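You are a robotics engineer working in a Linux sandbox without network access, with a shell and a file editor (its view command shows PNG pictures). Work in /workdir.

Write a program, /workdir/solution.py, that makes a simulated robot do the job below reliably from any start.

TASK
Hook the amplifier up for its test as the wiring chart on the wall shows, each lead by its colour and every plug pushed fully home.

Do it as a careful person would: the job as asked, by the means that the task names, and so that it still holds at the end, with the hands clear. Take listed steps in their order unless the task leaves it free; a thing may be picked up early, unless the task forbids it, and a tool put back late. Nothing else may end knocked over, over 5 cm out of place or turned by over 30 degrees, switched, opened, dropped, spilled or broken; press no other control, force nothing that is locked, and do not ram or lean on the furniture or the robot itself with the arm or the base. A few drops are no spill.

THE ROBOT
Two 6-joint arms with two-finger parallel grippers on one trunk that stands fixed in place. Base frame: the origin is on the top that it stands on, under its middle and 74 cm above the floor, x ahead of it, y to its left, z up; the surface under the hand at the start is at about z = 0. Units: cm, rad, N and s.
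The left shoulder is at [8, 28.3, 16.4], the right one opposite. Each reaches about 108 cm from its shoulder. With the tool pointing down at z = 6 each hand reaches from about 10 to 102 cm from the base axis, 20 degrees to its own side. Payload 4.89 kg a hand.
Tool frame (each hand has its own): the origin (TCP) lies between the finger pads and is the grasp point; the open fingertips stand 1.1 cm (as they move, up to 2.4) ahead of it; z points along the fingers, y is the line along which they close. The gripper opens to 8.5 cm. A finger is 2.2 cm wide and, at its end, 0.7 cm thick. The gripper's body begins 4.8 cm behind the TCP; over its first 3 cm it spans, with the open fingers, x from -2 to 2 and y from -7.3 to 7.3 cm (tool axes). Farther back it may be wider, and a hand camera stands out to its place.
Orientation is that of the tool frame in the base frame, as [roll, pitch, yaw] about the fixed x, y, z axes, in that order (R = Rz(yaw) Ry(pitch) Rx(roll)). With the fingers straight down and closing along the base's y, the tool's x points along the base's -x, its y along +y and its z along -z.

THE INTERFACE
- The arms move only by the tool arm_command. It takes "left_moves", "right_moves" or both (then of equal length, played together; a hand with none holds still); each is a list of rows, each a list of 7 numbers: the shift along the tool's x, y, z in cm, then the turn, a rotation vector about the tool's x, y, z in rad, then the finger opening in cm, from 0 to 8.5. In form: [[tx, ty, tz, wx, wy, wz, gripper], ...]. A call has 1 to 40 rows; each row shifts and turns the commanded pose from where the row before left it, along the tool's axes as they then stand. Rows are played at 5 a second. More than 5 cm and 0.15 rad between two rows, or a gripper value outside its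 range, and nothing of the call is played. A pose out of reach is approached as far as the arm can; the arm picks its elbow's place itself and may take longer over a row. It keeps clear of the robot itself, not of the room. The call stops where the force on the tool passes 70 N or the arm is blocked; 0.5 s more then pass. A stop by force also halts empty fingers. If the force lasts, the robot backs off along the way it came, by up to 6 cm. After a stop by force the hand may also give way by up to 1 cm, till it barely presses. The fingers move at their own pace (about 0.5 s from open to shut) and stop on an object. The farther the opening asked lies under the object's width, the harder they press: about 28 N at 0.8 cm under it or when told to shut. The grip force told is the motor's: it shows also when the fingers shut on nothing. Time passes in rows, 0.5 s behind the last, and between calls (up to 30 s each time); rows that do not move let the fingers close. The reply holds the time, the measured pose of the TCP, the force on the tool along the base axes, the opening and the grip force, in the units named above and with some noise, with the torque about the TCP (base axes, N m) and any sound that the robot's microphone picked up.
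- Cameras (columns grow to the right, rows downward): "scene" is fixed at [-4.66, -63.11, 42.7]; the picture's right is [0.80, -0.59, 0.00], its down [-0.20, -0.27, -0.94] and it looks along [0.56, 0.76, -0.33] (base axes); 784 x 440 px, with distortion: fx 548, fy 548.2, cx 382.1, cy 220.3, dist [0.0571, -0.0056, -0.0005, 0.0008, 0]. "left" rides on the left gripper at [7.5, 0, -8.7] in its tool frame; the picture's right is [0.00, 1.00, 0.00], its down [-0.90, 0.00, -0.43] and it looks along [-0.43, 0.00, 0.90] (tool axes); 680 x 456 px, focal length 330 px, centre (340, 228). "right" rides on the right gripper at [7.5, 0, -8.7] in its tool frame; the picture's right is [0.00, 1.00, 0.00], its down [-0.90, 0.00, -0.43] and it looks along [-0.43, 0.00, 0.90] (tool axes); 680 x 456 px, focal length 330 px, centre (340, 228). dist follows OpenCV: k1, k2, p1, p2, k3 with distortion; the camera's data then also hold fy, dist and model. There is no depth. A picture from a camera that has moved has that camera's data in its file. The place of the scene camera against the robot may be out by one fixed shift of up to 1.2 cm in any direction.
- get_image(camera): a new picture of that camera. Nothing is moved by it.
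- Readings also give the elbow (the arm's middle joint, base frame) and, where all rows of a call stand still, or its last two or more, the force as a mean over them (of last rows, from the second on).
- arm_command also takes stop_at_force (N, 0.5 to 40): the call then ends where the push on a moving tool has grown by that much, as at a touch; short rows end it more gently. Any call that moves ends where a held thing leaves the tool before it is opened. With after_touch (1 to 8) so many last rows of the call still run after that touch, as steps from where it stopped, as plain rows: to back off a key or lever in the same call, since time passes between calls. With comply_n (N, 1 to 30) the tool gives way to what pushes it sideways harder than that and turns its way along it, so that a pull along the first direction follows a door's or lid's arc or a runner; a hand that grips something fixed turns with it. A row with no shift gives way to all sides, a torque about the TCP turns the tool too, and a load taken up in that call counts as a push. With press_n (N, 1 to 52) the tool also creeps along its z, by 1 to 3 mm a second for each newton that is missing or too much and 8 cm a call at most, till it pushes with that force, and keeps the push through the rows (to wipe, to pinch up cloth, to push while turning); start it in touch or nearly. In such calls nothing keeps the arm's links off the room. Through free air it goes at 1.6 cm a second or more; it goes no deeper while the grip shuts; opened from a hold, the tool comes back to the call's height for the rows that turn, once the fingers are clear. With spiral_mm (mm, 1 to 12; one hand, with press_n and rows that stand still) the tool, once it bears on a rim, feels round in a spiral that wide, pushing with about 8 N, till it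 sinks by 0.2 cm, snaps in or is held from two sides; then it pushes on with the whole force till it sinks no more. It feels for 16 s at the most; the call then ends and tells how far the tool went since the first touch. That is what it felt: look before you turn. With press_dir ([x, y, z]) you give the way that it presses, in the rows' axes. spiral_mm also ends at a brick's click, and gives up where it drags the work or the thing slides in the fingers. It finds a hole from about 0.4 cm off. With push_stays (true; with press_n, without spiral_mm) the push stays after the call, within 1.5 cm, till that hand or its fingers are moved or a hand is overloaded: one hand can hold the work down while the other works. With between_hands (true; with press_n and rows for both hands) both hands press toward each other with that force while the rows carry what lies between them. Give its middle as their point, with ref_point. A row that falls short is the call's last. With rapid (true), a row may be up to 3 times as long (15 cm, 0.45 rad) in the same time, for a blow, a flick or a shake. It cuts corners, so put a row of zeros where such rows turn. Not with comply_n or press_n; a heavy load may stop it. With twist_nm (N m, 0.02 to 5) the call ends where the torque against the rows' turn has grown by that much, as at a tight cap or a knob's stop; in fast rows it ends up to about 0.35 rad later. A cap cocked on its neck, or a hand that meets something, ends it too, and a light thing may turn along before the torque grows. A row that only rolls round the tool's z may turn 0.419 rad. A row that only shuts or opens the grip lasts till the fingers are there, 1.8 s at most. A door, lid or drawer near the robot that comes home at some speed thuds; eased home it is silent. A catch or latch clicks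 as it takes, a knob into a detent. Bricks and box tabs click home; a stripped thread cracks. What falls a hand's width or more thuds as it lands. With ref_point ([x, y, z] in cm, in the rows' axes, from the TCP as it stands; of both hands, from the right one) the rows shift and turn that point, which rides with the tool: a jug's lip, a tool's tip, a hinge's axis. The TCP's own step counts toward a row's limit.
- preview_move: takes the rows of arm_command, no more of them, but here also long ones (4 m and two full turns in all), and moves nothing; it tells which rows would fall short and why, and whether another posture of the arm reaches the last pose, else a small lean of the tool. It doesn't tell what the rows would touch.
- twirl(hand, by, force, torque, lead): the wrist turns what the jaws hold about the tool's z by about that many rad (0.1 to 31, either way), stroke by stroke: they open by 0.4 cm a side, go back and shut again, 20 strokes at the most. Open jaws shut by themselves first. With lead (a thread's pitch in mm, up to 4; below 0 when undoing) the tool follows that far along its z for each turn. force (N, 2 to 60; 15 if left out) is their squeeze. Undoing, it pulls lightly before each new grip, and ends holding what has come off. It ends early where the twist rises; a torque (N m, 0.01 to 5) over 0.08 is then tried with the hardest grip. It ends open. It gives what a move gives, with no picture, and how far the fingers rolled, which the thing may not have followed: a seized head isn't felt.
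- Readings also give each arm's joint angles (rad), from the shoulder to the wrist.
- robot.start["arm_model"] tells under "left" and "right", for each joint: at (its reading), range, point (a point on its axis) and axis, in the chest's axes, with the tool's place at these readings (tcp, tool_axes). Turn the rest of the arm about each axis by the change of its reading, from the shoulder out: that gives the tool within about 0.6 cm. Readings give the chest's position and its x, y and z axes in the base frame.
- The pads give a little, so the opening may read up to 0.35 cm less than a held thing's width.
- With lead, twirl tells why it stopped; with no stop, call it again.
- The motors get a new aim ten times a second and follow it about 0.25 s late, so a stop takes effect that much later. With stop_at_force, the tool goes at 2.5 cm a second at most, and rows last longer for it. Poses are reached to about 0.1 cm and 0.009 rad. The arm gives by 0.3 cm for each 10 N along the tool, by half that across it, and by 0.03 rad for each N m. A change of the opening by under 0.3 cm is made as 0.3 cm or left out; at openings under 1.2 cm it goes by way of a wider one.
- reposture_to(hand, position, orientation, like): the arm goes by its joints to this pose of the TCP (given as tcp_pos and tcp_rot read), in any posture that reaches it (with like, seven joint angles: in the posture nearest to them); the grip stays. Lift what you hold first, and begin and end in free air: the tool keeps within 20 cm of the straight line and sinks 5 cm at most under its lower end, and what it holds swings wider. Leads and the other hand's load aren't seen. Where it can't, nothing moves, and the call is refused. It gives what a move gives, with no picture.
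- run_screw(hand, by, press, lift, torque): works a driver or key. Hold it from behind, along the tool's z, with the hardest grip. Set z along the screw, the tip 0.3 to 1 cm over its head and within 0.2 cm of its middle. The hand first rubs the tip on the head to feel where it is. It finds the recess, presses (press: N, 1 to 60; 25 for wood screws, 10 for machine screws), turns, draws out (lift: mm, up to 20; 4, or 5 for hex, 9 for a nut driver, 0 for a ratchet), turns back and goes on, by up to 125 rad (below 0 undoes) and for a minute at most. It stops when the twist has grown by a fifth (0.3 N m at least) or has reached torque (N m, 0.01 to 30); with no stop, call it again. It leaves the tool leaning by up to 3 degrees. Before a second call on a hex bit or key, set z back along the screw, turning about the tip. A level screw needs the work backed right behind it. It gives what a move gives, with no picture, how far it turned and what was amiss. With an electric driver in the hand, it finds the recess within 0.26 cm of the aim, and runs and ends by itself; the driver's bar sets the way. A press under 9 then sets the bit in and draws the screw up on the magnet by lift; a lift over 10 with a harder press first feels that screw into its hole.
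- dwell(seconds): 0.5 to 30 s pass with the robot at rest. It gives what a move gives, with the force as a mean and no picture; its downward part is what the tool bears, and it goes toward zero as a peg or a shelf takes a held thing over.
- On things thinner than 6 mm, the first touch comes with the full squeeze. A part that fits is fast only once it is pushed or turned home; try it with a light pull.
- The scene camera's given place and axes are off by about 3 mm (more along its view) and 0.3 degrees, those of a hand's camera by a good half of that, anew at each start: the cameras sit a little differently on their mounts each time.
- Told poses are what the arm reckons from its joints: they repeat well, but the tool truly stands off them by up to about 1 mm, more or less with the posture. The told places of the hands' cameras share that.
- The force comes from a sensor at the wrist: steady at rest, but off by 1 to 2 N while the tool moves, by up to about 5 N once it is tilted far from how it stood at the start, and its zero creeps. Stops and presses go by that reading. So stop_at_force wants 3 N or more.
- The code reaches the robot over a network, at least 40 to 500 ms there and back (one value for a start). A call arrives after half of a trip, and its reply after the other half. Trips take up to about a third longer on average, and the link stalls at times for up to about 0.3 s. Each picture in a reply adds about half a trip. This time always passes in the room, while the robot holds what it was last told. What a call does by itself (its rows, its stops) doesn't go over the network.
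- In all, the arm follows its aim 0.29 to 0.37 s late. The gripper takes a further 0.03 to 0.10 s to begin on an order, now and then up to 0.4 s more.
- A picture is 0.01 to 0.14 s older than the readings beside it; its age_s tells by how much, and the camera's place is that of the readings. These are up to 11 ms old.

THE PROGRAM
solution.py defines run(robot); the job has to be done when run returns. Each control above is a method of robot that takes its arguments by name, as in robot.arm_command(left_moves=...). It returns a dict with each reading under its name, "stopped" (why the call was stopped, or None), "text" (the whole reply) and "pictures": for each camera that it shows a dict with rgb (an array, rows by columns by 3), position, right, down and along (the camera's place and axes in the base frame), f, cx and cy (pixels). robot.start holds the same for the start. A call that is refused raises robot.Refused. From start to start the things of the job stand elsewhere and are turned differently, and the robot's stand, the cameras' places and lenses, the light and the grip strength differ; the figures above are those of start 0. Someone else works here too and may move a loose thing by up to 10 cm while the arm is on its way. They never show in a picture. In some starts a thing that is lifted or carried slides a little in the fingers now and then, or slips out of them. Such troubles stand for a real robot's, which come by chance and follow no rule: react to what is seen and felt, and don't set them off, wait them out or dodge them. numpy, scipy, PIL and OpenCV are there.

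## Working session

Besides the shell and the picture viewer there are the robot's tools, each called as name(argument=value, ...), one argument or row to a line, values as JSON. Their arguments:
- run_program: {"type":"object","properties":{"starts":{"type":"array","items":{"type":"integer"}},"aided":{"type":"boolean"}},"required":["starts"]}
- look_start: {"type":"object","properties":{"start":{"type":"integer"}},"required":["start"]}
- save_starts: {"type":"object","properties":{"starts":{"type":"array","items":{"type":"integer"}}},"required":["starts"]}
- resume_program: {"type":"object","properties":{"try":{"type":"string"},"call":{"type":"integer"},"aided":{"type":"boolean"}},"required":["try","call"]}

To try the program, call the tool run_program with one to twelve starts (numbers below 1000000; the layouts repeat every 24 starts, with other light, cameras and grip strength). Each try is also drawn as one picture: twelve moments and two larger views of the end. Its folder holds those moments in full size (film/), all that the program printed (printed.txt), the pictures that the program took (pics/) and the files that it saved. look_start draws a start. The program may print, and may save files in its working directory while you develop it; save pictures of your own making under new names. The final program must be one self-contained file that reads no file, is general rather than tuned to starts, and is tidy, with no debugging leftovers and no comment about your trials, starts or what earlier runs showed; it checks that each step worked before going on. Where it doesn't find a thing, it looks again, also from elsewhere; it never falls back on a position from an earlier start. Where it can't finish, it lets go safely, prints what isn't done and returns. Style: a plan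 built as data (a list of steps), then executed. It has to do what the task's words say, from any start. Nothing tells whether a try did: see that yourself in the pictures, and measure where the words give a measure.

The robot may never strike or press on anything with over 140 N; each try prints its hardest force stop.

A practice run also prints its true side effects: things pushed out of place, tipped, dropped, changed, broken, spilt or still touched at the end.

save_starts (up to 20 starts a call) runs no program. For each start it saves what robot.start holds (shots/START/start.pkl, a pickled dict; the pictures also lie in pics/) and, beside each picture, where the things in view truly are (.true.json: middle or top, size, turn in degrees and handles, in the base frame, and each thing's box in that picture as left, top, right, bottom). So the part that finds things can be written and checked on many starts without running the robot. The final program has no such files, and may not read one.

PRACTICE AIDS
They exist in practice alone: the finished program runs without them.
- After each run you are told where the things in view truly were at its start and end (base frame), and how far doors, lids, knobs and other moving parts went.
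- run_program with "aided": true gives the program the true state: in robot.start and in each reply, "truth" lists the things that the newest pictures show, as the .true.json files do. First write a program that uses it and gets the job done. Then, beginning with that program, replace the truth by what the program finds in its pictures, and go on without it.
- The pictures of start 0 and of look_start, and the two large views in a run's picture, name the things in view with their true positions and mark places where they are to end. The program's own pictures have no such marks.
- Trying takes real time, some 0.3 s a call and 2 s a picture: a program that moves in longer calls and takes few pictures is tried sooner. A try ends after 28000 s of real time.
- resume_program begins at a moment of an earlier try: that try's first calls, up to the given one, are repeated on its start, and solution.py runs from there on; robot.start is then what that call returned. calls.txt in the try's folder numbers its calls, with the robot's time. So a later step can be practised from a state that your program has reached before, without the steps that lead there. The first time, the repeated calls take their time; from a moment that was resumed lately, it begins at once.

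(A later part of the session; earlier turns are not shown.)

```bash
cd /workdir; ls; wc -l src/*.py dev.py solution.py; cat src/a_head.py
```

```text
base.py
cam.py
col.py
dev.py
ev.sh
exp.py
exp1.py
held.py
kin.py
lib.py
look.py
mk.sh
mont.py
mrot.py
old
pics
res.py
runs
shots
solution.py
src
start0
tail.py
top.py
v
   312 src/a_head.py
   143 src/b_see.py
   149 src/c_plugs.py
   174 src/c_plugs2.py
   429 src/d_job.py
    70 dev.py
  1277 solution.py
  2554 total
"""Hook the amplifier up as the wiring chart shows.

The left hand does the work and the right one is parked. A hand pose is the array
[x, y, z, heading, tilt, roll] (cm, rad): with all angles zero the fingers point down and
close along y; heading turns about the vertical, tilt swings the fingertips ahead along the
heading and roll swings them to its left.
"""
import copy
import itertools
from collections import Counter
from contextlib import contextmanager, suppress
from dataclasses import dataclass, replace
from functools import cached_property, partial

import cv2
import numpy as np
from scipy import ndimage
from scipy.optimize import least_squares
from scipy.spatial.transform import Rotation

# Plugs (cm): radius of the body and length of the pin, by the colour of the lead.
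PLUGS = {"blue": (0.75, 2.9), "green": (0.75, 2.9), "black": (0.6, 0.9),
         "white": (0.6, 1.3), "red": (0.6, 1.3), "yellow": (0.6, 1.3)}
BODY, SLEEVE = 2.9, 1.0
CORD, CORD_WIDTH = 36.0, 0.45

# Sockets from left to right, on the chart as on the bench, with the height of their housings.
SOCKETS = [("LEFT IN", 12.8), ("TONE L", 9.4), ("TONE R", 9.4), ("SPK L", 9.4), ("IN L", 9.4),
           ("IN R", 9.4), ("DC IN", 9.4), ("MON", 9.4), ("SPK R", 9.4), ("12 V OUT", 9.4),
           ("LEVEL IN", 12.8), ("RIGHT IN", 12.8)]
RING_RADII = (0.42, 1.03)
RING_HEIGHT = 4.0       # first guess; the survey measures it
ROW_LENGTH = 82.0       # the housings stand within this of the side wall
BACK_WALL = 27.0        # behind the housings' fronts

# The robot.
DOWN = np.diag([-1.0, 1.0, -1.0])
CAMERA_AT = np.array([7.5, 0.0, -8.7])
CAMERA_AXES = np.array([[0.0, -0.903, -0.43], [1.0, 0.0, 0.0], [0.0, -0.43, 0.903]])
FROM_ABOVE = np.array([0.0, -0.18, 0.0])    # tool angles at which the free rows look straight down
FREE_ROWS = 252         # picture rows that the fingers never cover
PARKED = np.array([[40.0, -40.0, 40.0, -0.4, 0.0, 0.0], [27.0, -80.0, 38.0, -1.0, 0.0, 0.0]])
# Views of the sockets: how far from the wall to aim, the tool's heading, tilt and roll, the distance.
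SURVEY = [(14, 0.5, 0.45, 0.0, 27), (22, 0.0, 0.3, 0.35, 24), (34, -0.4, 0.55, 0.0, 26),
          (44, 0.5, 0.7, -0.2, 24), (56, 0.0, 0.35, 0.0, 22), (70, -0.5, 0.65, 0.1, 24),
          (68, 0.4, 0.5, 0.0, 28)]
# Rounds of looking for plugs: how far before the housings, from how far, and the least score.
CLEARLY = 0.42
SEARCH = [(13, 34, CLEARLY), (22, 28, CLEARLY), (6, 24, 0.33), (13, 30, 0.2)]
# Tries at carrying a plug: how much higher than usual, and the tug (N) at which to stop.
CARRYING = [(0.0, 9.0), (7.0, 11.0), (2.0, 13.0)]
GIVE = np.array([0.0, 0.014, 0.022])     # cm for each N of sideways force on a plug going in
TRIES, ROUNDS = 5, 4    # of each step, and of the whole plan
HANDY = 3.0             # a hold that costs no more is taken without looking for other ways
PAD = 2.2               # a finger's width
TIP_HEIGHT = 0.06       # of the fingertips over the bench at a grasp
SLACK = 1.1             # the fingers open by so much more than a plug is thick
TRAVEL_HEIGHT = 6.0     # fingertips stay over this, clear of seated plugs and their cords


class Setback(Exception):
    """A step did not work out; the hand is free and the step may be tried again."""


# ---------------------------------------------------------------- geometry

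def tool_axes(pose):
    """Rotation matrices of one or many poses."""
    pose = np.asarray(pose, float)
    angles = np.stack([pose[..., 3], pose[..., 5], -pose[..., 4]], -1).reshape(-1, 3)
    turn = Rotation.from_euler("ZXY", angles).as_matrix() @ DOWN
    return turn.reshape(pose.shape[:-1] + (3, 3))


def poses_with(point_in_tool, at, angles):
    """Poses with these angles that bring a point of the tool to a place."""
    poses = np.concatenate([np.zeros_like(angles, float), angles], -1)
    poses[..., :3] = at - np.einsum("...ij,...j->...i", tool_axes(poses), point_in_tool)
    return poses


def shifted(pose, shift):
    moved = np.array(pose, float)
    moved[..., :3] += shift
    return moved


def level(heading):
    """Level unit vectors along the headings."""
    heading = np.asarray(heading, float)
    return np.stack([np.cos(heading), np.sin(heading), np.zeros_like(heading)], -1)


def bearing(vectors):
    return np.arctan2(vectors[..., 1], vectors[..., 0])


def nearest(points, point):
    return np.linalg.norm(points - point, axis=-1).min()


def wrapped(angle):
    return (angle + np.pi) % (2 * np.pi) - np.pi


def grid(*axes):
    """All combinations of the axes' values, one in each row."""
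    return np.stack(np.meshgrid(*axes, indexing="ij"), -1).reshape(-1, len(axes)).astype(float)


def plane(xs, ys, zs):
    """Points of a plane, as rows by columns by 3; one of the three is a single number."""
    return np.stack(np.meshgrid(xs, ys, zs, indexing="ij"), -1).squeeze()


def fingertip(opening):
    """How far the fingertips stand ahead of the TCP."""
    return np.sqrt(5.75 ** 2 - (opening / 2 - 0.57) ** 2) - 3.3


def hand_outline(opening):
    """Points on the outside of the gripper and its camera, in the tool frame."""
    half, tip = opening / 2, fingertip(opening)
    knuckle = 6.4 + 0.07 * opening
    side = [(x, y, tip - back) for back in (0.0, 0.9, 1.8, 2.7, 3.6) for x in (-1.1, 0.0, 1.1)
            for y in (half, half + 0.75 + 0.22 * back)]
    linkage = ((half + 1.0, tip - 4.2), (half + 3.0, tip - 4.6), (half + 3.3, tip - 5.5),
               ((half + 3.3 + knuckle) / 2, -4.8), (knuckle, -6.2), (knuckle, -7.5), (5.5, -9.5))
    side += [(x * (2.0 if y < 4.5 else 1.6), y, z) for x in (-1, 1) for y, z in linkage]
    side += [(x, 1.4, z) for x in (-2.0, 2.0) for z in (-3.5, -5.0, -6.5, -8.0)]
    side += [(4.0 * np.cos(a), 4.0 * np.sin(a), z) for a in np.linspace(0, np.pi, 5)
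             for z in (-9.8, -12.0, -15.0)]
    side += [(x, 2.2, z) for x in (-3.5, -5.7) for z in (-8.4, -10.3, -12.3)]
    side += [(x, 1.6, z) for x, z in ((6.5, -9.3), (8.8, -8.2), (10.0, -10.8), (7.5, -12.0))]
    side = np.array(side)
    return np.vstack([side, side * [1, -1, 1]])


def placed(outline, poses):
    """Points of the tool frame in the base frame, at each pose."""
    return poses[..., None, :3] + outline @ np.swapaxes(tool_axes(poses), -1, -2)


class Room:
    """What the left arm has to keep clear of: bench, walls, housings, seated plugs, itself."""

    def __init__(self, start):
        joints = np.array(start["arm_model"]["left"]["point"]) + start["chest position"]
        self.shoulder = joints[0]
        self.upper_offset = np.linalg.norm(joints[1] - joints[0])
        self.wall = self.face = None
        self.sockets = None     # their centres, once surveyed
        self.seated = {}        # socket index -> colour

    def arm(self, poses):
        """Balls (centres, radii) of the arm's root and of its outer links; and what is in reach."""
        upper, fore, across, wrist_link, hand_link = 42.5, 39.2, 12.7, 10.0, 24.2
        along = tool_axes(poses)[:, :, 2]
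        wrist3 = poses[:, :3] - hand_link * along
        out = wrist3 - self.shoulder
        span = np.hypot(out[:, 0], out[:, 1])
        pan = np.arctan2(out[:, 1], out[:, 0]) + np.arcsin(np.minimum(1, (across + 0.7) / span))
        ahead, right, up = level(pan), level(pan - np.pi / 2), np.array([0.0, 0.0, 1.0])
        link = np.cross(right, along)
        bend = np.linalg.norm(link, axis=1)
        link /= bend[:, None]
        wrist2 = wrist3 - wrist_link * link
        wrist1 = wrist2 - across * right
        far, high = np.sum((wrist1 - self.shoulder) * ahead, 1), wrist1[:, 2] - self.shoulder[2]
        reach = np.hypot(far, high)
        opening = np.clip((upper ** 2 + reach ** 2 - fore ** 2) / (2 * upper * reach), -1, 1)
        rise = (np.arctan2(high, far) + np.arccos(opening))[:, None]
        raised = upper * (np.cos(rise) * ahead + np.sin(rise) * up)
        elbow = self.shoulder + 0.7 * right + raised
        root = [(self.shoulder + 0 * right + up * z, r) for z, r in ((-12, 7.5), (-6, 6.2), (2, 6.2))]
        root += [(self.shoulder + right * s, 6.2) for s in (5, 10, 16)]
        root += [(self.shoulder + right * self.upper_offset + raised * s, 5.3)
                 for s in (0.1, 0.2, 0.3, 0.4, 0.5, 0.6)]
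        outer = [(wrist1 + right * s, 4.7 if s < 0 else 4.2) for s in (-2.5, 2, 7, 12)]
        outer += [(wrist2 + link * s, 4.2) for s in (-2, 2, 6, 10)]
        outer += [(wrist3 + along * s, 4.2) for s in (-2, 3, 8)]
        able = ((span > across + 4) & (bend > 0.4) & (reach > 14.5) & (reach < upper + fore - 2)
                & (rise[:, 0] < np.radians(175)) & (np.abs(poses[:, 3]) < 2.75))
        return [(np.stack([c for c, _ in balls], 1), np.array([r for _, r in balls]))
                for balls in (root, outer, [(elbow, 5.6)])] + [able]

    def distance(self, points):
        """How far points are from the walls, the housings and the seated plugs."""
        x, y, z = np.moveaxis(points, -1, 0)
        gap = np.minimum(self.wall - y, self.face + BACK_WALL - x)
        if self.sockets is None:
            return np.minimum(gap, np.maximum(self.face - x, z - max(h for _, h in SOCKETS)))
        for index, (centre, (_, height)) in enumerate(zip(self.sockets, SOCKETS)):
            aside = np.abs(y - centre[1])
            gap = np.minimum(gap, np.maximum(np.maximum(centre[0] - x, z - height), aside - 5.0))
            if index in self.seated:
                before = centre[0] - x - BODY
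                radius = np.interp(before, [0, SLEEVE, SLEEVE + 3], [PLUGS[self.seated[index]][0], 0.25, -0.2])
                off = np.hypot(aside, np.maximum(z - centre[2], 0)) - radius
                gap = np.minimum(gap, np.where(before < SLEEVE + 3, off, np.inf))
        return gap

    def margin(self, poses, outline, floor=-0.5):
        """Room to spare at each pose: below 0 it must not be taken, from 1 on it is ample."""
        poses = np.atleast_2d(poses)
        (root, root_r), (outer, outer_r), (elbow, elbow_r), able = self.arm(poses)
        hand = placed(outline, poses)
        own = np.linalg.norm(outer[:, :, None] - root[:, None], axis=-1) - outer_r[:, None] - root_r
        own_hand = np.linalg.norm(hand[:, ::3, None] - root[:, None], axis=-1) - root_r
        spare = np.min([(self.distance(outer) - outer_r).min(1) - 0.6,
                        (self.distance(elbow) - elbow_r).min(1) - 1.0,
                        (self.distance(hand).min(1) - 0.2) / 0.4,
                        (own.min((1, 2)) - 1.2) / 2.0,
                        (own_hand.min((1, 2)) - 1.5) / 3.5], 0)
        return np.where(able & (hand[..., 2].min(1) >= floor), spare, -10.0)

    def line_margin(self, starts, ends, outline, floor=-0.5, samples=12):
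        """The least margin along straight ways between poses."""
        starts, ends = np.broadcast_arrays(np.atleast_2d(starts), np.atleast_2d(ends))
        share = np.linspace(0, 1, samples + 1)[1:, None, None]
        way = (starts + share * (ends - starts)).reshape(-1, 6)
        return self.margin(way, outline, floor).reshape(samples, -1).min(0)

    def routes(self, start, goal, outline):
        """Ways from start to goal as lists of poses: the straight one, then ever wider detours."""
        ends = np.array([start, goal])
        floor = min(TRAVEL_HEIGHT, placed(outline, ends)[..., 2].min()) - 0.5
        need = min(0.7, self.margin(ends, outline).min() - 0.15)
        if self.line_margin(start, goal, outline, floor, 24)[0] >= need:
            yield [goal]
        draw = np.random.default_rng(0)
        for size in (0.5, 1.0, 1.5, 2.5, 4.0):
            detour = (draw.normal(size=(120, 6)) * [2.5, 2.5, 2, 0.15, 0.1, 0.1] + [1, -2, 1.5, 0, 0, 0]) * size
            share = draw.uniform(0.05, 0.95, (120, 1))
            vias = start + share * (goal - start) + detour
            vias = vias[np.argsort(np.linalg.norm(detour * [1, 1, 1, 8, 15, 15], axis=1))]
            for via in vias[self.margin(vias, outline, floor) > 1]:
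                if self.line_margin([start, via], [via, goal], outline, floor, 18).min() >= need:
                    yield [via, goal]
                    break


# ---------------------------------------------------------------- moving

class Hand:
    """One arm with its gripper, moved along straight lines between poses."""

    def __init__(self, robot, name):
        self.robot, self.name = robot, name
        self.grip = 8.5         # the opening asked for
        self.snaps = 0          # how many have been heard
        self.note(robot.start)

    def note(self, reply):
        turn = Rotation.from_euler("xyz", reply[self.name + "_tcp_rot"]).as_matrix()
        heading, roll, pitch = Rotation.from_matrix(turn @ DOWN).as_euler("ZXY")
        self.pose = np.array([*reply[self.name + "_tcp_pos"], heading, -pitch, roll])
        self.opening = reply[self.name + "_opening"]
        self.force = np.array(reply[self.name + "_force"])
        return reply

    def play(self, rows, **options):
        reply = self.robot.arm_command(**{self.name + "_moves": rows}, **options)
        self.snaps += any(line.startswith("heard") and "snap" in line for line in reply["text"].splitlines())
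        return self.note(reply)

    def rows(self, way):
        """The command rows that lead from each pose of a way to the next."""
        axes = tool_axes(way)
        shifts = np.einsum("nji,nj->ni", axes[:-1], np.diff(way[:, :3], axis=0))
        turns = Rotation.from_matrix(axes[:-1].transpose(0, 2, 1) @ axes[1:]).as_rotvec()
        return [row + [float(self.grip)] for row in np.hstack([shifts, turns]).tolist()]

    def way(self, goals, step, turn=0.11):
        """Poses from here straight through the goals, at most step cm and turn rad apart."""
        way = [self.pose]
        for goal in np.atleast_2d(goals):
            change = goal - way[-1]
            count = int(max(np.linalg.norm(change[:3]) / step, np.linalg.norm(change[3:]) / turn)) + 1
            way += list(way[-1] + np.linspace(0, 1, count + 1)[1:, None] * change)
        return np.array(way)

    def can_reach(self, goals):
        rows = self.rows(self.way(goals, 15.0, 0.5))
        return "fall short" not in self.robot.preview_move(**{self.name + "_moves": rows})["text"]

    def move(self, goals, step=4.0, **options):
        """Go straight through one or more poses, till the end or a stop."""
        way = self.way(goals, step)
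        for first in range(0, len(way) - 1, 40):
            reply = self.play(self.rows(way[first:first + 41]), **options)
            if reply["stopped"]:
                break
        return reply

    def stand(self, rows=1, **options):
        return self.play([[0.0] * 6 + [float(self.grip)]] * rows, **options)

    def nudge(self, shift, angles=None):
        """Shift the commanded pose, and make up for what a load has turned the hand from these angles."""
        goal = np.concatenate([self.pose[:3] + shift, self.pose[3:] if angles is None else angles])
        return self.play(self.rows(np.array([self.pose, goal])))

        self.grip = opening
        return self.stand()

    def is_at(self, goal):
        error = np.abs(self.pose - goal)
        return error[:3].max() < 0.4 and error[3:].max() < 0.04
```

```bash
cd /workdir; cat src/d_job.py; cat dev.py; cat ev.sh
```

```text
# ---------------------------------------------------------------- the job

class Job:
    """What is known of the bench, and the steps that the plan is made of."""

    def __init__(self, robot):
        self.robot = robot
        self.hand = Hand(robot, "left")
        self.room = Room(robot.start)
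        self.mount = np.zeros(6)
        self.chart = None       # the lead's colour for each socket
        self.order = []         # in which the leads are connected
        self.loose = []         # the loose plugs as last seen
        self.home = set()       # the sockets whose plugs are fully home
        self.misses = []        # where the fingers have failed to take hold

    def travel(self, goal, outline=None, **options):
        """Go to a pose through free air."""
        hand = self.hand
        outline = hand_outline(hand.opening) if outline is None else outline
        for route in self.room.routes(hand.pose, goal, outline):
            if hand.can_reach(route):
                reply = hand.move(route, **options)
                if reply["stopped"] or not hand.is_at(goal):
                    raise Setback("the arm was held up on its way")
                return
        raise Setback("no clear way for the arm")

    def picture(self):
        return View(self.robot.get_image(camera="left")["pictures"]["left"], self.mount)

    def look_at(self, target, angles, distance):
        """A picture of the target from about this distance, with about these tool angles."""
        choices = grid(np.arange(-0.6, 0.7, 0.3), np.arange(-0.45, 0.31, 0.15), np.arange(-0.15, 0.7, 0.15),
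                       [0, 4, 8], [-0.5, -0.25, 0, 0.25, 0.5])
        choices = choices[np.argsort(choices ** 2 @ [1, 6, 6, 0.01, 3.5])]
        aim = np.column_stack([choices[:, 4], np.full(len(choices), -0.27), np.ones(len(choices))])
        aim *= ((distance + choices[:, 3]) / np.linalg.norm(aim, axis=1))[:, None]
        poses = poses_with(CAMERA_AT + aim @ CAMERA_AXES.T, target, angles + choices[:, :3])
        for batch in np.array_split(poses, 20):
            for pose in batch[self.room.margin(batch, hand_outline(self.hand.opening), TRAVEL_HEIGHT + 1) > 1][:2]:
                try:
                    self.travel(pose)
                    return self.picture()
                except Setback:
                    continue
        raise Setback("no place to look from")

    def park(self):
        right = Hand(self.robot, "right")
        right.move(PARKED)
        if not right.is_at(PARKED[-1]):
            raise Setback("the right arm is not out of the way")

    def find_bench(self):
        """Find the side wall and the housings' fronts, from up where the hand starts."""
        view = self.picture()
        face, edge = bench_ends(view, 0), bench_ends(view, 1)
        if face is None or edge is None:
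            self.hand.move(shifted(self.hand.pose, [0, -4, 2]))
            raise Setback("the ends of the bench are not in sight")
        self.room.face, self.room.wall = face + 0.2, edge + 0.8

    def survey(self):
        """Find the sockets, and with them how the camera sits on the hand."""
        room = self.room
        views = [self.look_at([room.face, room.wall - aside, RING_HEIGHT], angles, distance)
                 for aside, *angles, distance in SURVEY]
        found = fit_sockets(views, room.face, room.wall)
        if found is None:
            raise Setback("the sockets were not all found")
        room.sockets, self.mount = found
        room.face = room.sockets[:, 0].mean()

    def read_chart(self):
        room = self.room
        x, middle = room.face + BACK_WALL, room.sockets[:, 1].mean() - 3
        view = self.look_at([x, middle, 30.0], [0.0, 1.25, 0.0], 36)
        self.chart = chart_lines(view, x, middle)
        if self.chart is None:
            raise Setback("the chart could not be read")

    # Loose plugs

    def sockets_of(self, colour):
        return [socket for socket, wanted in enumerate(self.chart) if wanted == colour]

    def free_sockets(self, colour):
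        return [socket for socket in self.sockets_of(colour) if socket not in self.room.seated]

    def plugs_of(self, colour):
        return [plug for plug in self.loose if plug.colour == colour]

    def scan(self, place, distance, least):
        """Look down at a place and note which loose plugs lie there now."""
        room = self.room
        bench = BenchMap(self.look_at([*place[:2], 0.0], FROM_ABOVE, distance), room)
        pixels, loose = bench.view.pixels, []
        for colour in filter(self.free_sockets, PLUGS):
            seated = [pixels(room.sockets[i] - [2, 0, 0]) for i, c in room.seated.items() if c == colour]
            shown = [plug for plug in bench.plugs(colour) if plug.score > least and bench.shows(plug)
                     and all(np.linalg.norm(at - pixels(plug.middle)) > 25 for at in seated)]
            elsewhere = [plug for plug in self.plugs_of(colour) if not bench.shows(plug, 1.0)
                         and all(np.linalg.norm(plug.middle - other.middle) > 2.5 for other in shown)]
            loose += sorted(shown + elsewhere, key=lambda plug: plug.score < CLEARLY)[:2 - len(seated)]
        self.loose = loose
        return bench

    def search(self, colours, rounds=SEARCH):
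        """Look the bench over, the nearest places first, till these leads' loose plugs are all known."""
        room = self.room
        for back, distance, least in rounds:
            ys = room.sockets[0, 1] - np.arange(0.25 * distance, ROW_LENGTH - 0.25 * distance, 0.8 * distance)
            for y in sorted(ys, key=lambda y: abs(y - self.hand.pose[1])):
                if all(len(self.plugs_of(colour)) >= len(self.free_sockets(colour)) for colour in colours):
                    return
                self.scan([room.face - back, y], distance, least)

    def close_look(self, plug):
        """The plug as it lies now, seen from right above."""
        for _ in range(3):
            was = plug.middle
            bench = self.scan(plug.points(-BODY - 1.0), 26, min(CLEARLY, max(plug.score - 0.1, 0.15)))
            shown = [other for other in self.plugs_of(plug.colour) if other.bench is bench]
            if not shown:
                break
            plug = min(shown, key=lambda other: np.linalg.norm(other.middle - was))
            if np.linalg.norm(plug.middle - was) < 3.5:
                return plug
        self.loose = [other for other in self.loose if other.colour != plug.colour]
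        raise Setback(f"a {plug.colour} plug is not where it was")

    def choose_order(self):
        """Order the leads so that few plugs are under other leads when their turn comes."""
        self.search(PLUGS, SEARCH[:2])
        harm = Counter()
        for first, then in itertools.permutations(PLUGS, 2):
            courses = loops(self.room, self.sockets_of(first))
            harm[first, then] += sum(chance_covered(plug.middle, courses) for plug in self.plugs_of(then))
            for plug in self.plugs_of(first):
                under = plug.bench.clutter(plug.bench.likeness[then], plug.points(-1.8), plug.heading, 4.0, 4.0)
                harm[first, then] += min(1.2, 2 * under)
        self.order = min(itertools.permutations(PLUGS),
                         key=lambda order: sum(harm[pair] for pair in itertools.combinations(order, 2)))

    def next_pair(self, colour):
        """The plug to be connected next and its socket: the first one is to open the lead's bend."""
        self.search([colour])
        plugs, sockets = self.plugs_of(colour), self.free_sockets(colour)
        if not plugs:
            raise Setback(f"a {colour} plug was not found")
        plugs.sort(key=lambda plug: -plug.middle[1])
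        ys = self.room.sockets[sockets, 1]
        if len(plugs) == 1:
            return plugs[0], sockets[np.argmin(abs(ys - plugs[0].middle[1]))]
        spread = [ys[0] - plugs[1].middle[1], plugs[0].middle[1] - ys[1]]
        side = np.argmin(spread) if min(spread) > 8 else np.argmax(spread)
        return plugs[side], sockets[side]

    # Handling

    def rise(self, outline=None, extra=0.0, **options):
        outline = hand_outline(self.hand.opening) if outline is None else outline
        return self.hand.move(raised(self.hand.pose, outline, extra), 2.0, **options)

    def is_holding(self, hold):
        return -0.3 < self.hand.opening - hold.width < 0.15

    def with_misses(self, holds):
        """The holds, with those put back that are like one that has failed."""
        return cheapest(replace(hold, cost=hold.cost + 2.5 * sum(np.linalg.norm(hold.take[:2] - miss) < 1.5
                                                                 for miss in self.misses)) for hold in holds)

    @contextmanager
    def taken(self, holds):
        """Take hold in the first way that the arm can manage; let go and rise afterwards."""
        hand = self.hand
        self.misses.append(holds[0].take[:2])
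        for hold in holds[:6]:
            above = raised(hold.take, hand_outline(hold.opening))
            if hand.can_reach([above, hold.take]):
                break
        else:
            raise Setback("the plug is out of reach")
        hand.grip = hold.opening
        self.travel(above)
        try:
            hand.move(hold.take, 0.5, stop_at_force=8)
            if hand.pose[2] > hold.take[2] + 0.3:
                raise Setback("something is in the fingers' way")
            if np.abs(hand.pose - hold.take)[:3].max() > 0.08:
                hand.move(hold.take)
            hand.set_grip(0.0)
            if not self.is_holding(hold):
                raise Setback("the fingers did not shut on the plug alone")
            self.misses.pop()
            yield hold
        finally:
            hand.set_grip(hold.width + SLACK)
            self.rise()

    def carry(self, hold, goal):
        """Lift the plug and bring it down to a pose; where its cord catches, go by a higher way."""
        hand, outline = self.hand, hold.outline()
        for extra, tug in CARRYING:
            try:
                self.rise(outline, extra, stop_at_force=tug)
                self.travel(raised(goal, outline, extra), outline, stop_at_force=tug)
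                hand.move(goal, 1.0, stop_at_force=tug)
            except Setback:
                hand.nudge(1.5 * hand.force / max(np.linalg.norm(hand.force), 3.0))
            if not self.is_holding(hold):
                raise Setback("the plug slipped out of the fingers")
            if hand.is_at(goal):
                return
        raise Setback("the lead is caught")

    def draw_out(self, hold):
        """Draw the held plug back if its front lies under something."""
        plug, length = hold.plug, PLUGS[hold.plug.colour][1] + 0.8
        if plug.bench.clutter(plug.surroundings, plug.points(length / 2 - 0.8), plug.heading, length, 1.4) > 0.15:
            back = shifted(self.hand.pose, [0, 0, 0.2] - (length + 0.5) * level(plug.heading))
            if self.room.line_margin(self.hand.pose, back, hold.outline())[0] > 0:
                self.hand.move(back, 0.5, stop_at_force=6)

    def put_back(self, hold):
        """Lay the held plug down where it came from, or failing that as near the bench as it gets."""
        try:
            self.carry(hold, shifted(hold.take, [0, 0, 0.2]))
        except Setback:
            down = shifted(self.hand.pose, np.outer(np.linspace(0, 1, 20), [0, 0, hold.take[2] + 0.5 - self.hand.pose[2]]))
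            clear = np.minimum.accumulate(self.room.margin(down, hold.outline())) > 0
            if self.is_holding(hold) and clear.any():
                self.hand.move(down[clear][-1], 1.0, stop_at_force=6)

    @contextmanager
    def lifted(self, holds):
        """Take a plug in order to carry it, and put it back if that comes to nothing."""
        with self.taken(holds) as hold:
            try:
                self.draw_out(hold)
                yield hold
            except Setback:
                if self.is_holding(hold):
                    self.put_back(hold)
                raise

    def move_aside(self, holds):
        """Bring a plug to another place on the bench, and expect it there."""
        if holds[0].front is None:
            with self.taken([hold for hold in holds if hold.front is None]) as hold:
                self.hand.move([shifted(hold.take, [0, 0, 0.7]), hold.leave], 0.5, stop_at_force=8)
        else:
            with self.lifted([hold for hold in holds if hold.front is not None]) as hold:
                self.carry(hold, hold.leave)
        hold.plug.front = hold.plug.front + (hold.leave - hold.take)[:3] * [1, 1, 0]

    def advance(self, step, free, angles):
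        """A step toward the socket that gives way to the sideways load and keeps the hand's angles."""
        hand = self.hand
        return hand.nudge([step, 0, 0] + GIVE * (hand.force - free), (angles + hand.pose[3:]) / 2)

    def enter(self, hold):
        """Bring the pin into the socket under a light push, feeling round for the hole."""
        hand = self.hand
        reply = hand.stand(5, press_n=8, spiral_mm=7, press_dir=tool_axes(hand.pose)[0].tolist())
        if not any(word in reply["text"] for word in ("it sank", "snap")) or not self.is_holding(hold):
            hand.move(shifted(hand.pose, [-PLUGS[hold.plug.colour][1] - 0.7, 0, 0]), 0.5)
            raise Setback("the pin did not find the hole")

    def push(self, home, free, most, snaps):
        """Push on to a pose, or a little beyond, till one more snap is heard; tell where and how hard it ended."""
        hand = self.hand
        for _ in range(30):
            heard = hand.snaps > snaps
            self.advance(0.2 * (free[0] - hand.force[0] < most), free, home[3:])
            if heard or hand.pose[0] > home[0] + 0.6:
                break
        beyond, force = hand.pose[0] - home[0], free[0] - hand.force[0]
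        self.advance(-0.02 * max(force, 0), free, home[3:])
        return beyond, force

    def insert(self, holds, socket):
        """Take a plug, bring it to the socket and push it in as far as the grip allows."""
        hand = self.hand
        with self.lifted(holds) as hold:
            self.carry(hold, shifted(hold.leave, [-PLUGS[hold.plug.colour][1] - 0.7, 0, 0]))
            free, snaps = hand.force, hand.snaps
            self.enter(hold)
            self.loose.remove(hold.plug)
            self.room.seated[socket] = hold.plug.colour
            self.push(hold.leave, free, 32, snaps)
            if hand.snaps > snaps:
                self.home.add(socket)

    def press(self, socket):
        """Push a plug that stands in its socket home, with the fingers' edges behind its body."""
        hand, room = self.hand, self.room
        if socket in self.home or socket not in room.seated:
            return
        radius, pin = PLUGS[room.seated[socket]]
        others = copy.copy(room)
        others.seated = {index: colour for index, colour in room.seated.items() if index != socket}
        outline = hand_outline(2 * radius + SLACK)
        rolls = np.arange(0, 0.62, 0.06)
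        homes = poses_with([-BODY - PAD / 2, 0, 1.4], room.sockets[socket], grid([0], [0], rolls))
        behind = shifted(homes, [-pin, 0, 0])
        best = np.argmin(tightness(others, homes, outline) + tightness(others, behind, outline) + rolls)
        hand.grip = 2 * radius + SLACK
        self.travel(raised(behind[best], outline))
        try:
            hand.move(behind[best], 0.5, stop_at_force=6)
            if not hand.is_at(behind[best]):
                raise Setback("something is in the fingers' way")
            hand.set_grip(0.85)
            snaps = hand.snaps
            beyond, force = self.push(homes[best], hand.force, 42, snaps)
        finally:
            hand.set_grip(2 * radius + SLACK)
            self.rise()
        if hand.snaps == snaps and beyond < -0.12:
            raise Setback(f"the plug sticks in {SOCKETS[socket][0]}")
        if hand.snaps > snaps or force > 20:
            self.home.add(socket)
        else:
            del room.seated[socket]

    # Leads

    def unwelcome(self, plug, first, middles):
        """The cost of places where a plug would have crossed its partner, or be covered by the leads that go first."""
        cost = 5 * sum(chance_covered(middles, loops(self.room, self.sockets_of(colour))) for colour in first)
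        for partner in self.plugs_of(plug.colour):
            if partner is not plug:
                side = np.sign(plug.middle[1] - partner.middle[1])
                cost = cost + 8 * ramp(side * (middles[:, 1] - partner.middle[1]), 3.2, 0.5)
        return cost

    def clear_way(self, colour):
        """Lay aside the loose plugs over which this lead would come to lie."""
        self.loose = []
        self.search(PLUGS, SEARCH[:1])
        courses = loops(self.room, self.sockets_of(colour))
        for plug in [plug for plug in self.loose if plug.colour != colour]:
            if chance_covered(plug.middle, courses) > 0.55:
                with suppress(Setback):
                    plug = self.close_look(plug)
                    first = {colour, *filter(self.free_sockets, self.order[:self.order.index(plug.colour)])}
                    unwelcome = partial(self.unwelcome, plug, first)
                    holds = onto_bench(holds_on(plug, self.room), self.room, unwelcome)
                    if holds and holds[0].cost < min(unwelcome(plug.middle[None])[0], 5):
                        self.move_aside(holds)

    def connect(self, colour):
        """Bring a lead's loose plugs into their sockets, each first to a handier place if need be."""
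        room, moves = self.room, 0
        for _ in range(10):
            if not self.free_sockets(colour):
                return
            plug, socket = self.next_pair(colour)
            plug = self.close_look(plug)
            holds = self.with_misses(holds_on(plug, room))
            direct = into_socket(holds, room, socket)
            cost = direct[0].cost - moves if direct else np.inf
            aside = []
            if cost > HANDY:
                unwelcome = partial(self.unwelcome, plug, [])
                aside = cheapest(onto_bench(holds, room, unwelcome) + self.with_misses(by_the_cord(plug, room, unwelcome)))
            if aside and aside[0].cost < cost + 1:
                self.move_aside(aside)
                moves += 1
            elif direct:
                self.insert(direct, socket)
                self.press(socket)
                moves = 0
            else:
                break
        raise Setback(f"a {colour} plug is out of reach")

    def inspect(self):
        """See from above which sockets have their plugs, and which of these are fully home."""
        room, bench = self.room, None
        for socket, centre in enumerate(room.sockets):
            if bench is None or abs(bench.view.eye[1] - centre[1]) > 8:
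                bench = BenchMap(self.look_at(centre - [3, 5, 0], FROM_ABOVE, 24), room, centre[2])
            gap = bench.standoff(self.chart[socket], centre)
            if gap is not None:
                room.seated[socket] = self.chart[socket]
            if gap is None or gap > 0.16:
                self.home.discard(socket)

    def plan(self):
        """The steps for what is left to do."""
        steps = [("press", socket) for socket in self.room.seated if socket not in self.home]
        for colour in filter(self.free_sockets, self.order):
            steps += [("clear_way", colour), ("connect", colour)]
        return steps + [("inspect",)]

    def execute(self, steps, needed=False):
        """Carry the steps out, each with several tries; tell whether all worked."""
        worked = True
        for name, *arguments in steps:
            for _ in range(TRIES):
                try:
                    getattr(self, name)(*arguments)
                    break
                except (Setback, self.robot.Refused) as setback:
                    print(name, *arguments, "-", setback)
            else:
                worked = False
                if needed:
                    break
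        return worked


def run(robot):
    job = Job(robot)
    if not job.execute([("park",), ("find_bench",), ("survey",), ("read_chart",), ("choose_order",)], needed=True):
        print("Not done: no lead is connected.")
        return
    for _ in range(ROUNDS):
        job.execute(job.plan())
        undone = [name for socket, (name, _) in enumerate(SOCKETS) if socket not in job.home]
        if not undone:
            print("All six leads are connected and every plug is home.")
            return
    print("Not done: no plug is fully home in", ", ".join(undone))


# ---- dev harness
import pickle, time, functools, re, traceback
np.set_printoptions(suppress=True,precision=2,linewidth=200)
LOG=open('log.txt','w'); SHORT=[]
def log(*a): print(*a,file=LOG,flush=True)
class Spy:
    def __init__(s,robot): s.r=robot; s.n=0; s.pics=[]; s.truth=None; s.t=0
    def __getattr__(s,k):
        v=getattr(s.r,k)
        if not callable(v) or k=='Refused': return v
        def f(**kw):
            t=time.time(); r=v(**kw); s.n+=1
            if 'truth' in r: s.truth=r['truth']
            if k=='get_image': s.pics.append((s.n,r['pictures'][kw['camera']],r.get('truth'))); log(f'  [{s.n}] pic')
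            elif k=='preview_move':
                if 'short' in r['text']: log(f'  [{s.n}] preview',r['text'][:160])
            else:
                s.t=r['time']; o={a:b for a,b in kw.items() if 'moves' not in a and a!='press_dir'}
                extra=[l for l in r['text'].split('\n') if re.match('heard|the left tool went|left_mean',l)]
                log(f"  [{s.n}] t={r['time']:.0f} ({time.time()-t:.0f}) n={len(kw.get('left_moves',[]))}",o or '',np.array(r['left_tcp_pos']),'F',r['left_force'],'o',r['left_opening'],(r['stopped'] or '')[:90],*extra)
            return r
        return f
def spy(cls,name,pre=None,post=None):
    g=getattr(cls,name)
    @functools.wraps(g)
    def f(self,*a,**k):
        if pre: pre(self,*a)
        try: r=g(self,*a,**k)
        except Setback as e:
            log('!!',name,e); raise
        if post: post(self,r,*a)
        return r
    setattr(cls,name,f)
def pl(p): return f'{p.colour}({p.front[0]:.1f},{p.front[1]:.1f},{np.degrees(p.heading):.0f};{p.score:.2f})'
spy(Job,'scan',post=lambda j,r,*a:log('loose',' '.join(pl(p) for p in j.loose if p.bench is r)))
spy(Job,'connect',pre=lambda j,c:log(f'== connect {c} after call {j.robot.n}'))
spy(Job,'clear_way',pre=lambda j,c:log(f'== clear_way {c} after call {j.robot.n}'))
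def hd(h): return f'{pl(h.plug)} cost {h.cost:.1f} clut {h.plug.bench.clutter(h.plug.surroundings,h.plug.points(-1.85),h.plug.heading,2.4,3.7):.2f} ang {np.degrees(h.take[3:]).round()} at {h.take[:2].round(1)} to {h.leave[:2].round(1)}'
spy(Job,'insert',pre=lambda j,h,s:log('take insert',s,f'[{j.robot.n}]',hd(h[0])))
spy(Job,'move_aside',pre=lambda j,h:log('take','drag' if h[0].front is None else 'aside',f'[{j.robot.n}]',hd(h[0])))
spy(Job,'press',pre=lambda j,s:s in j.home or log('note press',s))
spy(Job,'choose_order',post=lambda j,r:log('note order',j.order))
spy(Job,'survey',post=lambda j,r:log('survey',j.room.wall,j.room.sockets[[0,-1]].ravel(),j.mount))
_nudge=Hand.nudge; PROF=[]
def nudge(self,*a,**k):
    r=_nudge(self,*a,**k); PROF.append((self.pose[0],self.force,'snap' in r['text'],self.pose[4])); return r
Hand.nudge=nudge
def _en(j,h): PROF.clear()
spy(Job,'enter',pre=_en)
def _pu(j,r,home,*a):
    log('prof',list(j.room.seated.values())[-1],' '.join(f'{x-home[0]:.2f}:{-f[0]:.0f}'+'*'*s+f':{f[1]:.0f},{f[2]:.0f}' for x,f,s,t in PROF),'tilt %.2f %.2f'%(PROF[0][3],max(p[3] for p in PROF)-min(p[3] for p in PROF))); PROF.clear()
spy(Job,'push',post=_pu)

spy(Job,'inspect',post=lambda j,r:log('note inspect missing',[i for i in range(12) if i not in j.home]))
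spy(BenchMap,'standoff',post=lambda b,r,c,s:log('gap',c,r))
spy(Job,'close_look'); spy(Job,'carry')
JOB=[]; spy(Job,'park',pre=lambda j:JOB.append(j))
_run=run
def run(robot):
    r=Spy(robot); t=time.time()
    try: _run(r)
    except Exception: print(traceback.format_exc()[-700:])
    job=JOB[0]
    if job.room.sockets is not None:
      with suppress(Setback):
        for w in (20,60): job.look_at([job.room.face-11,job.room.wall-w,0],FROM_ABOVE,36)
    print('real %.0f'%(time.time()-t))
    pickle.dump(dict(log=r.pics,mount=job.mount,sockets=job.room.sockets,face=job.room.face,wall=job.room.wall),open('run.pkl','wb'))
# key events of a run (only what is not routine)
python - "$@" <<'PY'
import sys,re
for run in sys.argv[1].split(','):
    print('##',run); out=[]
    for l in open(f'/workdir/runs/{run}/log.txt'):
        l=l.rstrip()
        if l.startswith('note'): out.append(re.sub(r"[',()]",'',l[5:]))
        elif l.startswith('take'):
            m=re.match(r'take (\w+)( \d+)? \[(\d+)\] (\S+) cost (\S+) clut (\S+) ang (.*) at (.*) to (.*)',l)
            if m[1]=='insert' and float(m[5])<2 and len(sys.argv)<3: out.append(f'{m[2].strip()}@{m[3]}')
            else: out.append(f"\n  {m[1]}{m[2] or ''}@{m[3]} {m[4]} c{m[5]}/{m[6]} "+re.sub(r'\.? +',' ',m[7]+('' if m[1]=='insert' else m[8]+m[9])))
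        elif l.startswith('!!') and not l.startswith('!! connect the'): out.append('\n  '+l)
        elif 'spiral' in l: out.append('sp' if 'it sank' in l else '\n  '+l[:260])
        elif 'stopped in' in l: out.append('STOP'+re.sub(r' +',' ',re.search(r'\[\d+\]',l)[0]+re.search(r'F \[.*?\]',l)[0][2:]))
        elif 'preview' in l: out.append('pv')
    print(' '.join(out))
PY
```

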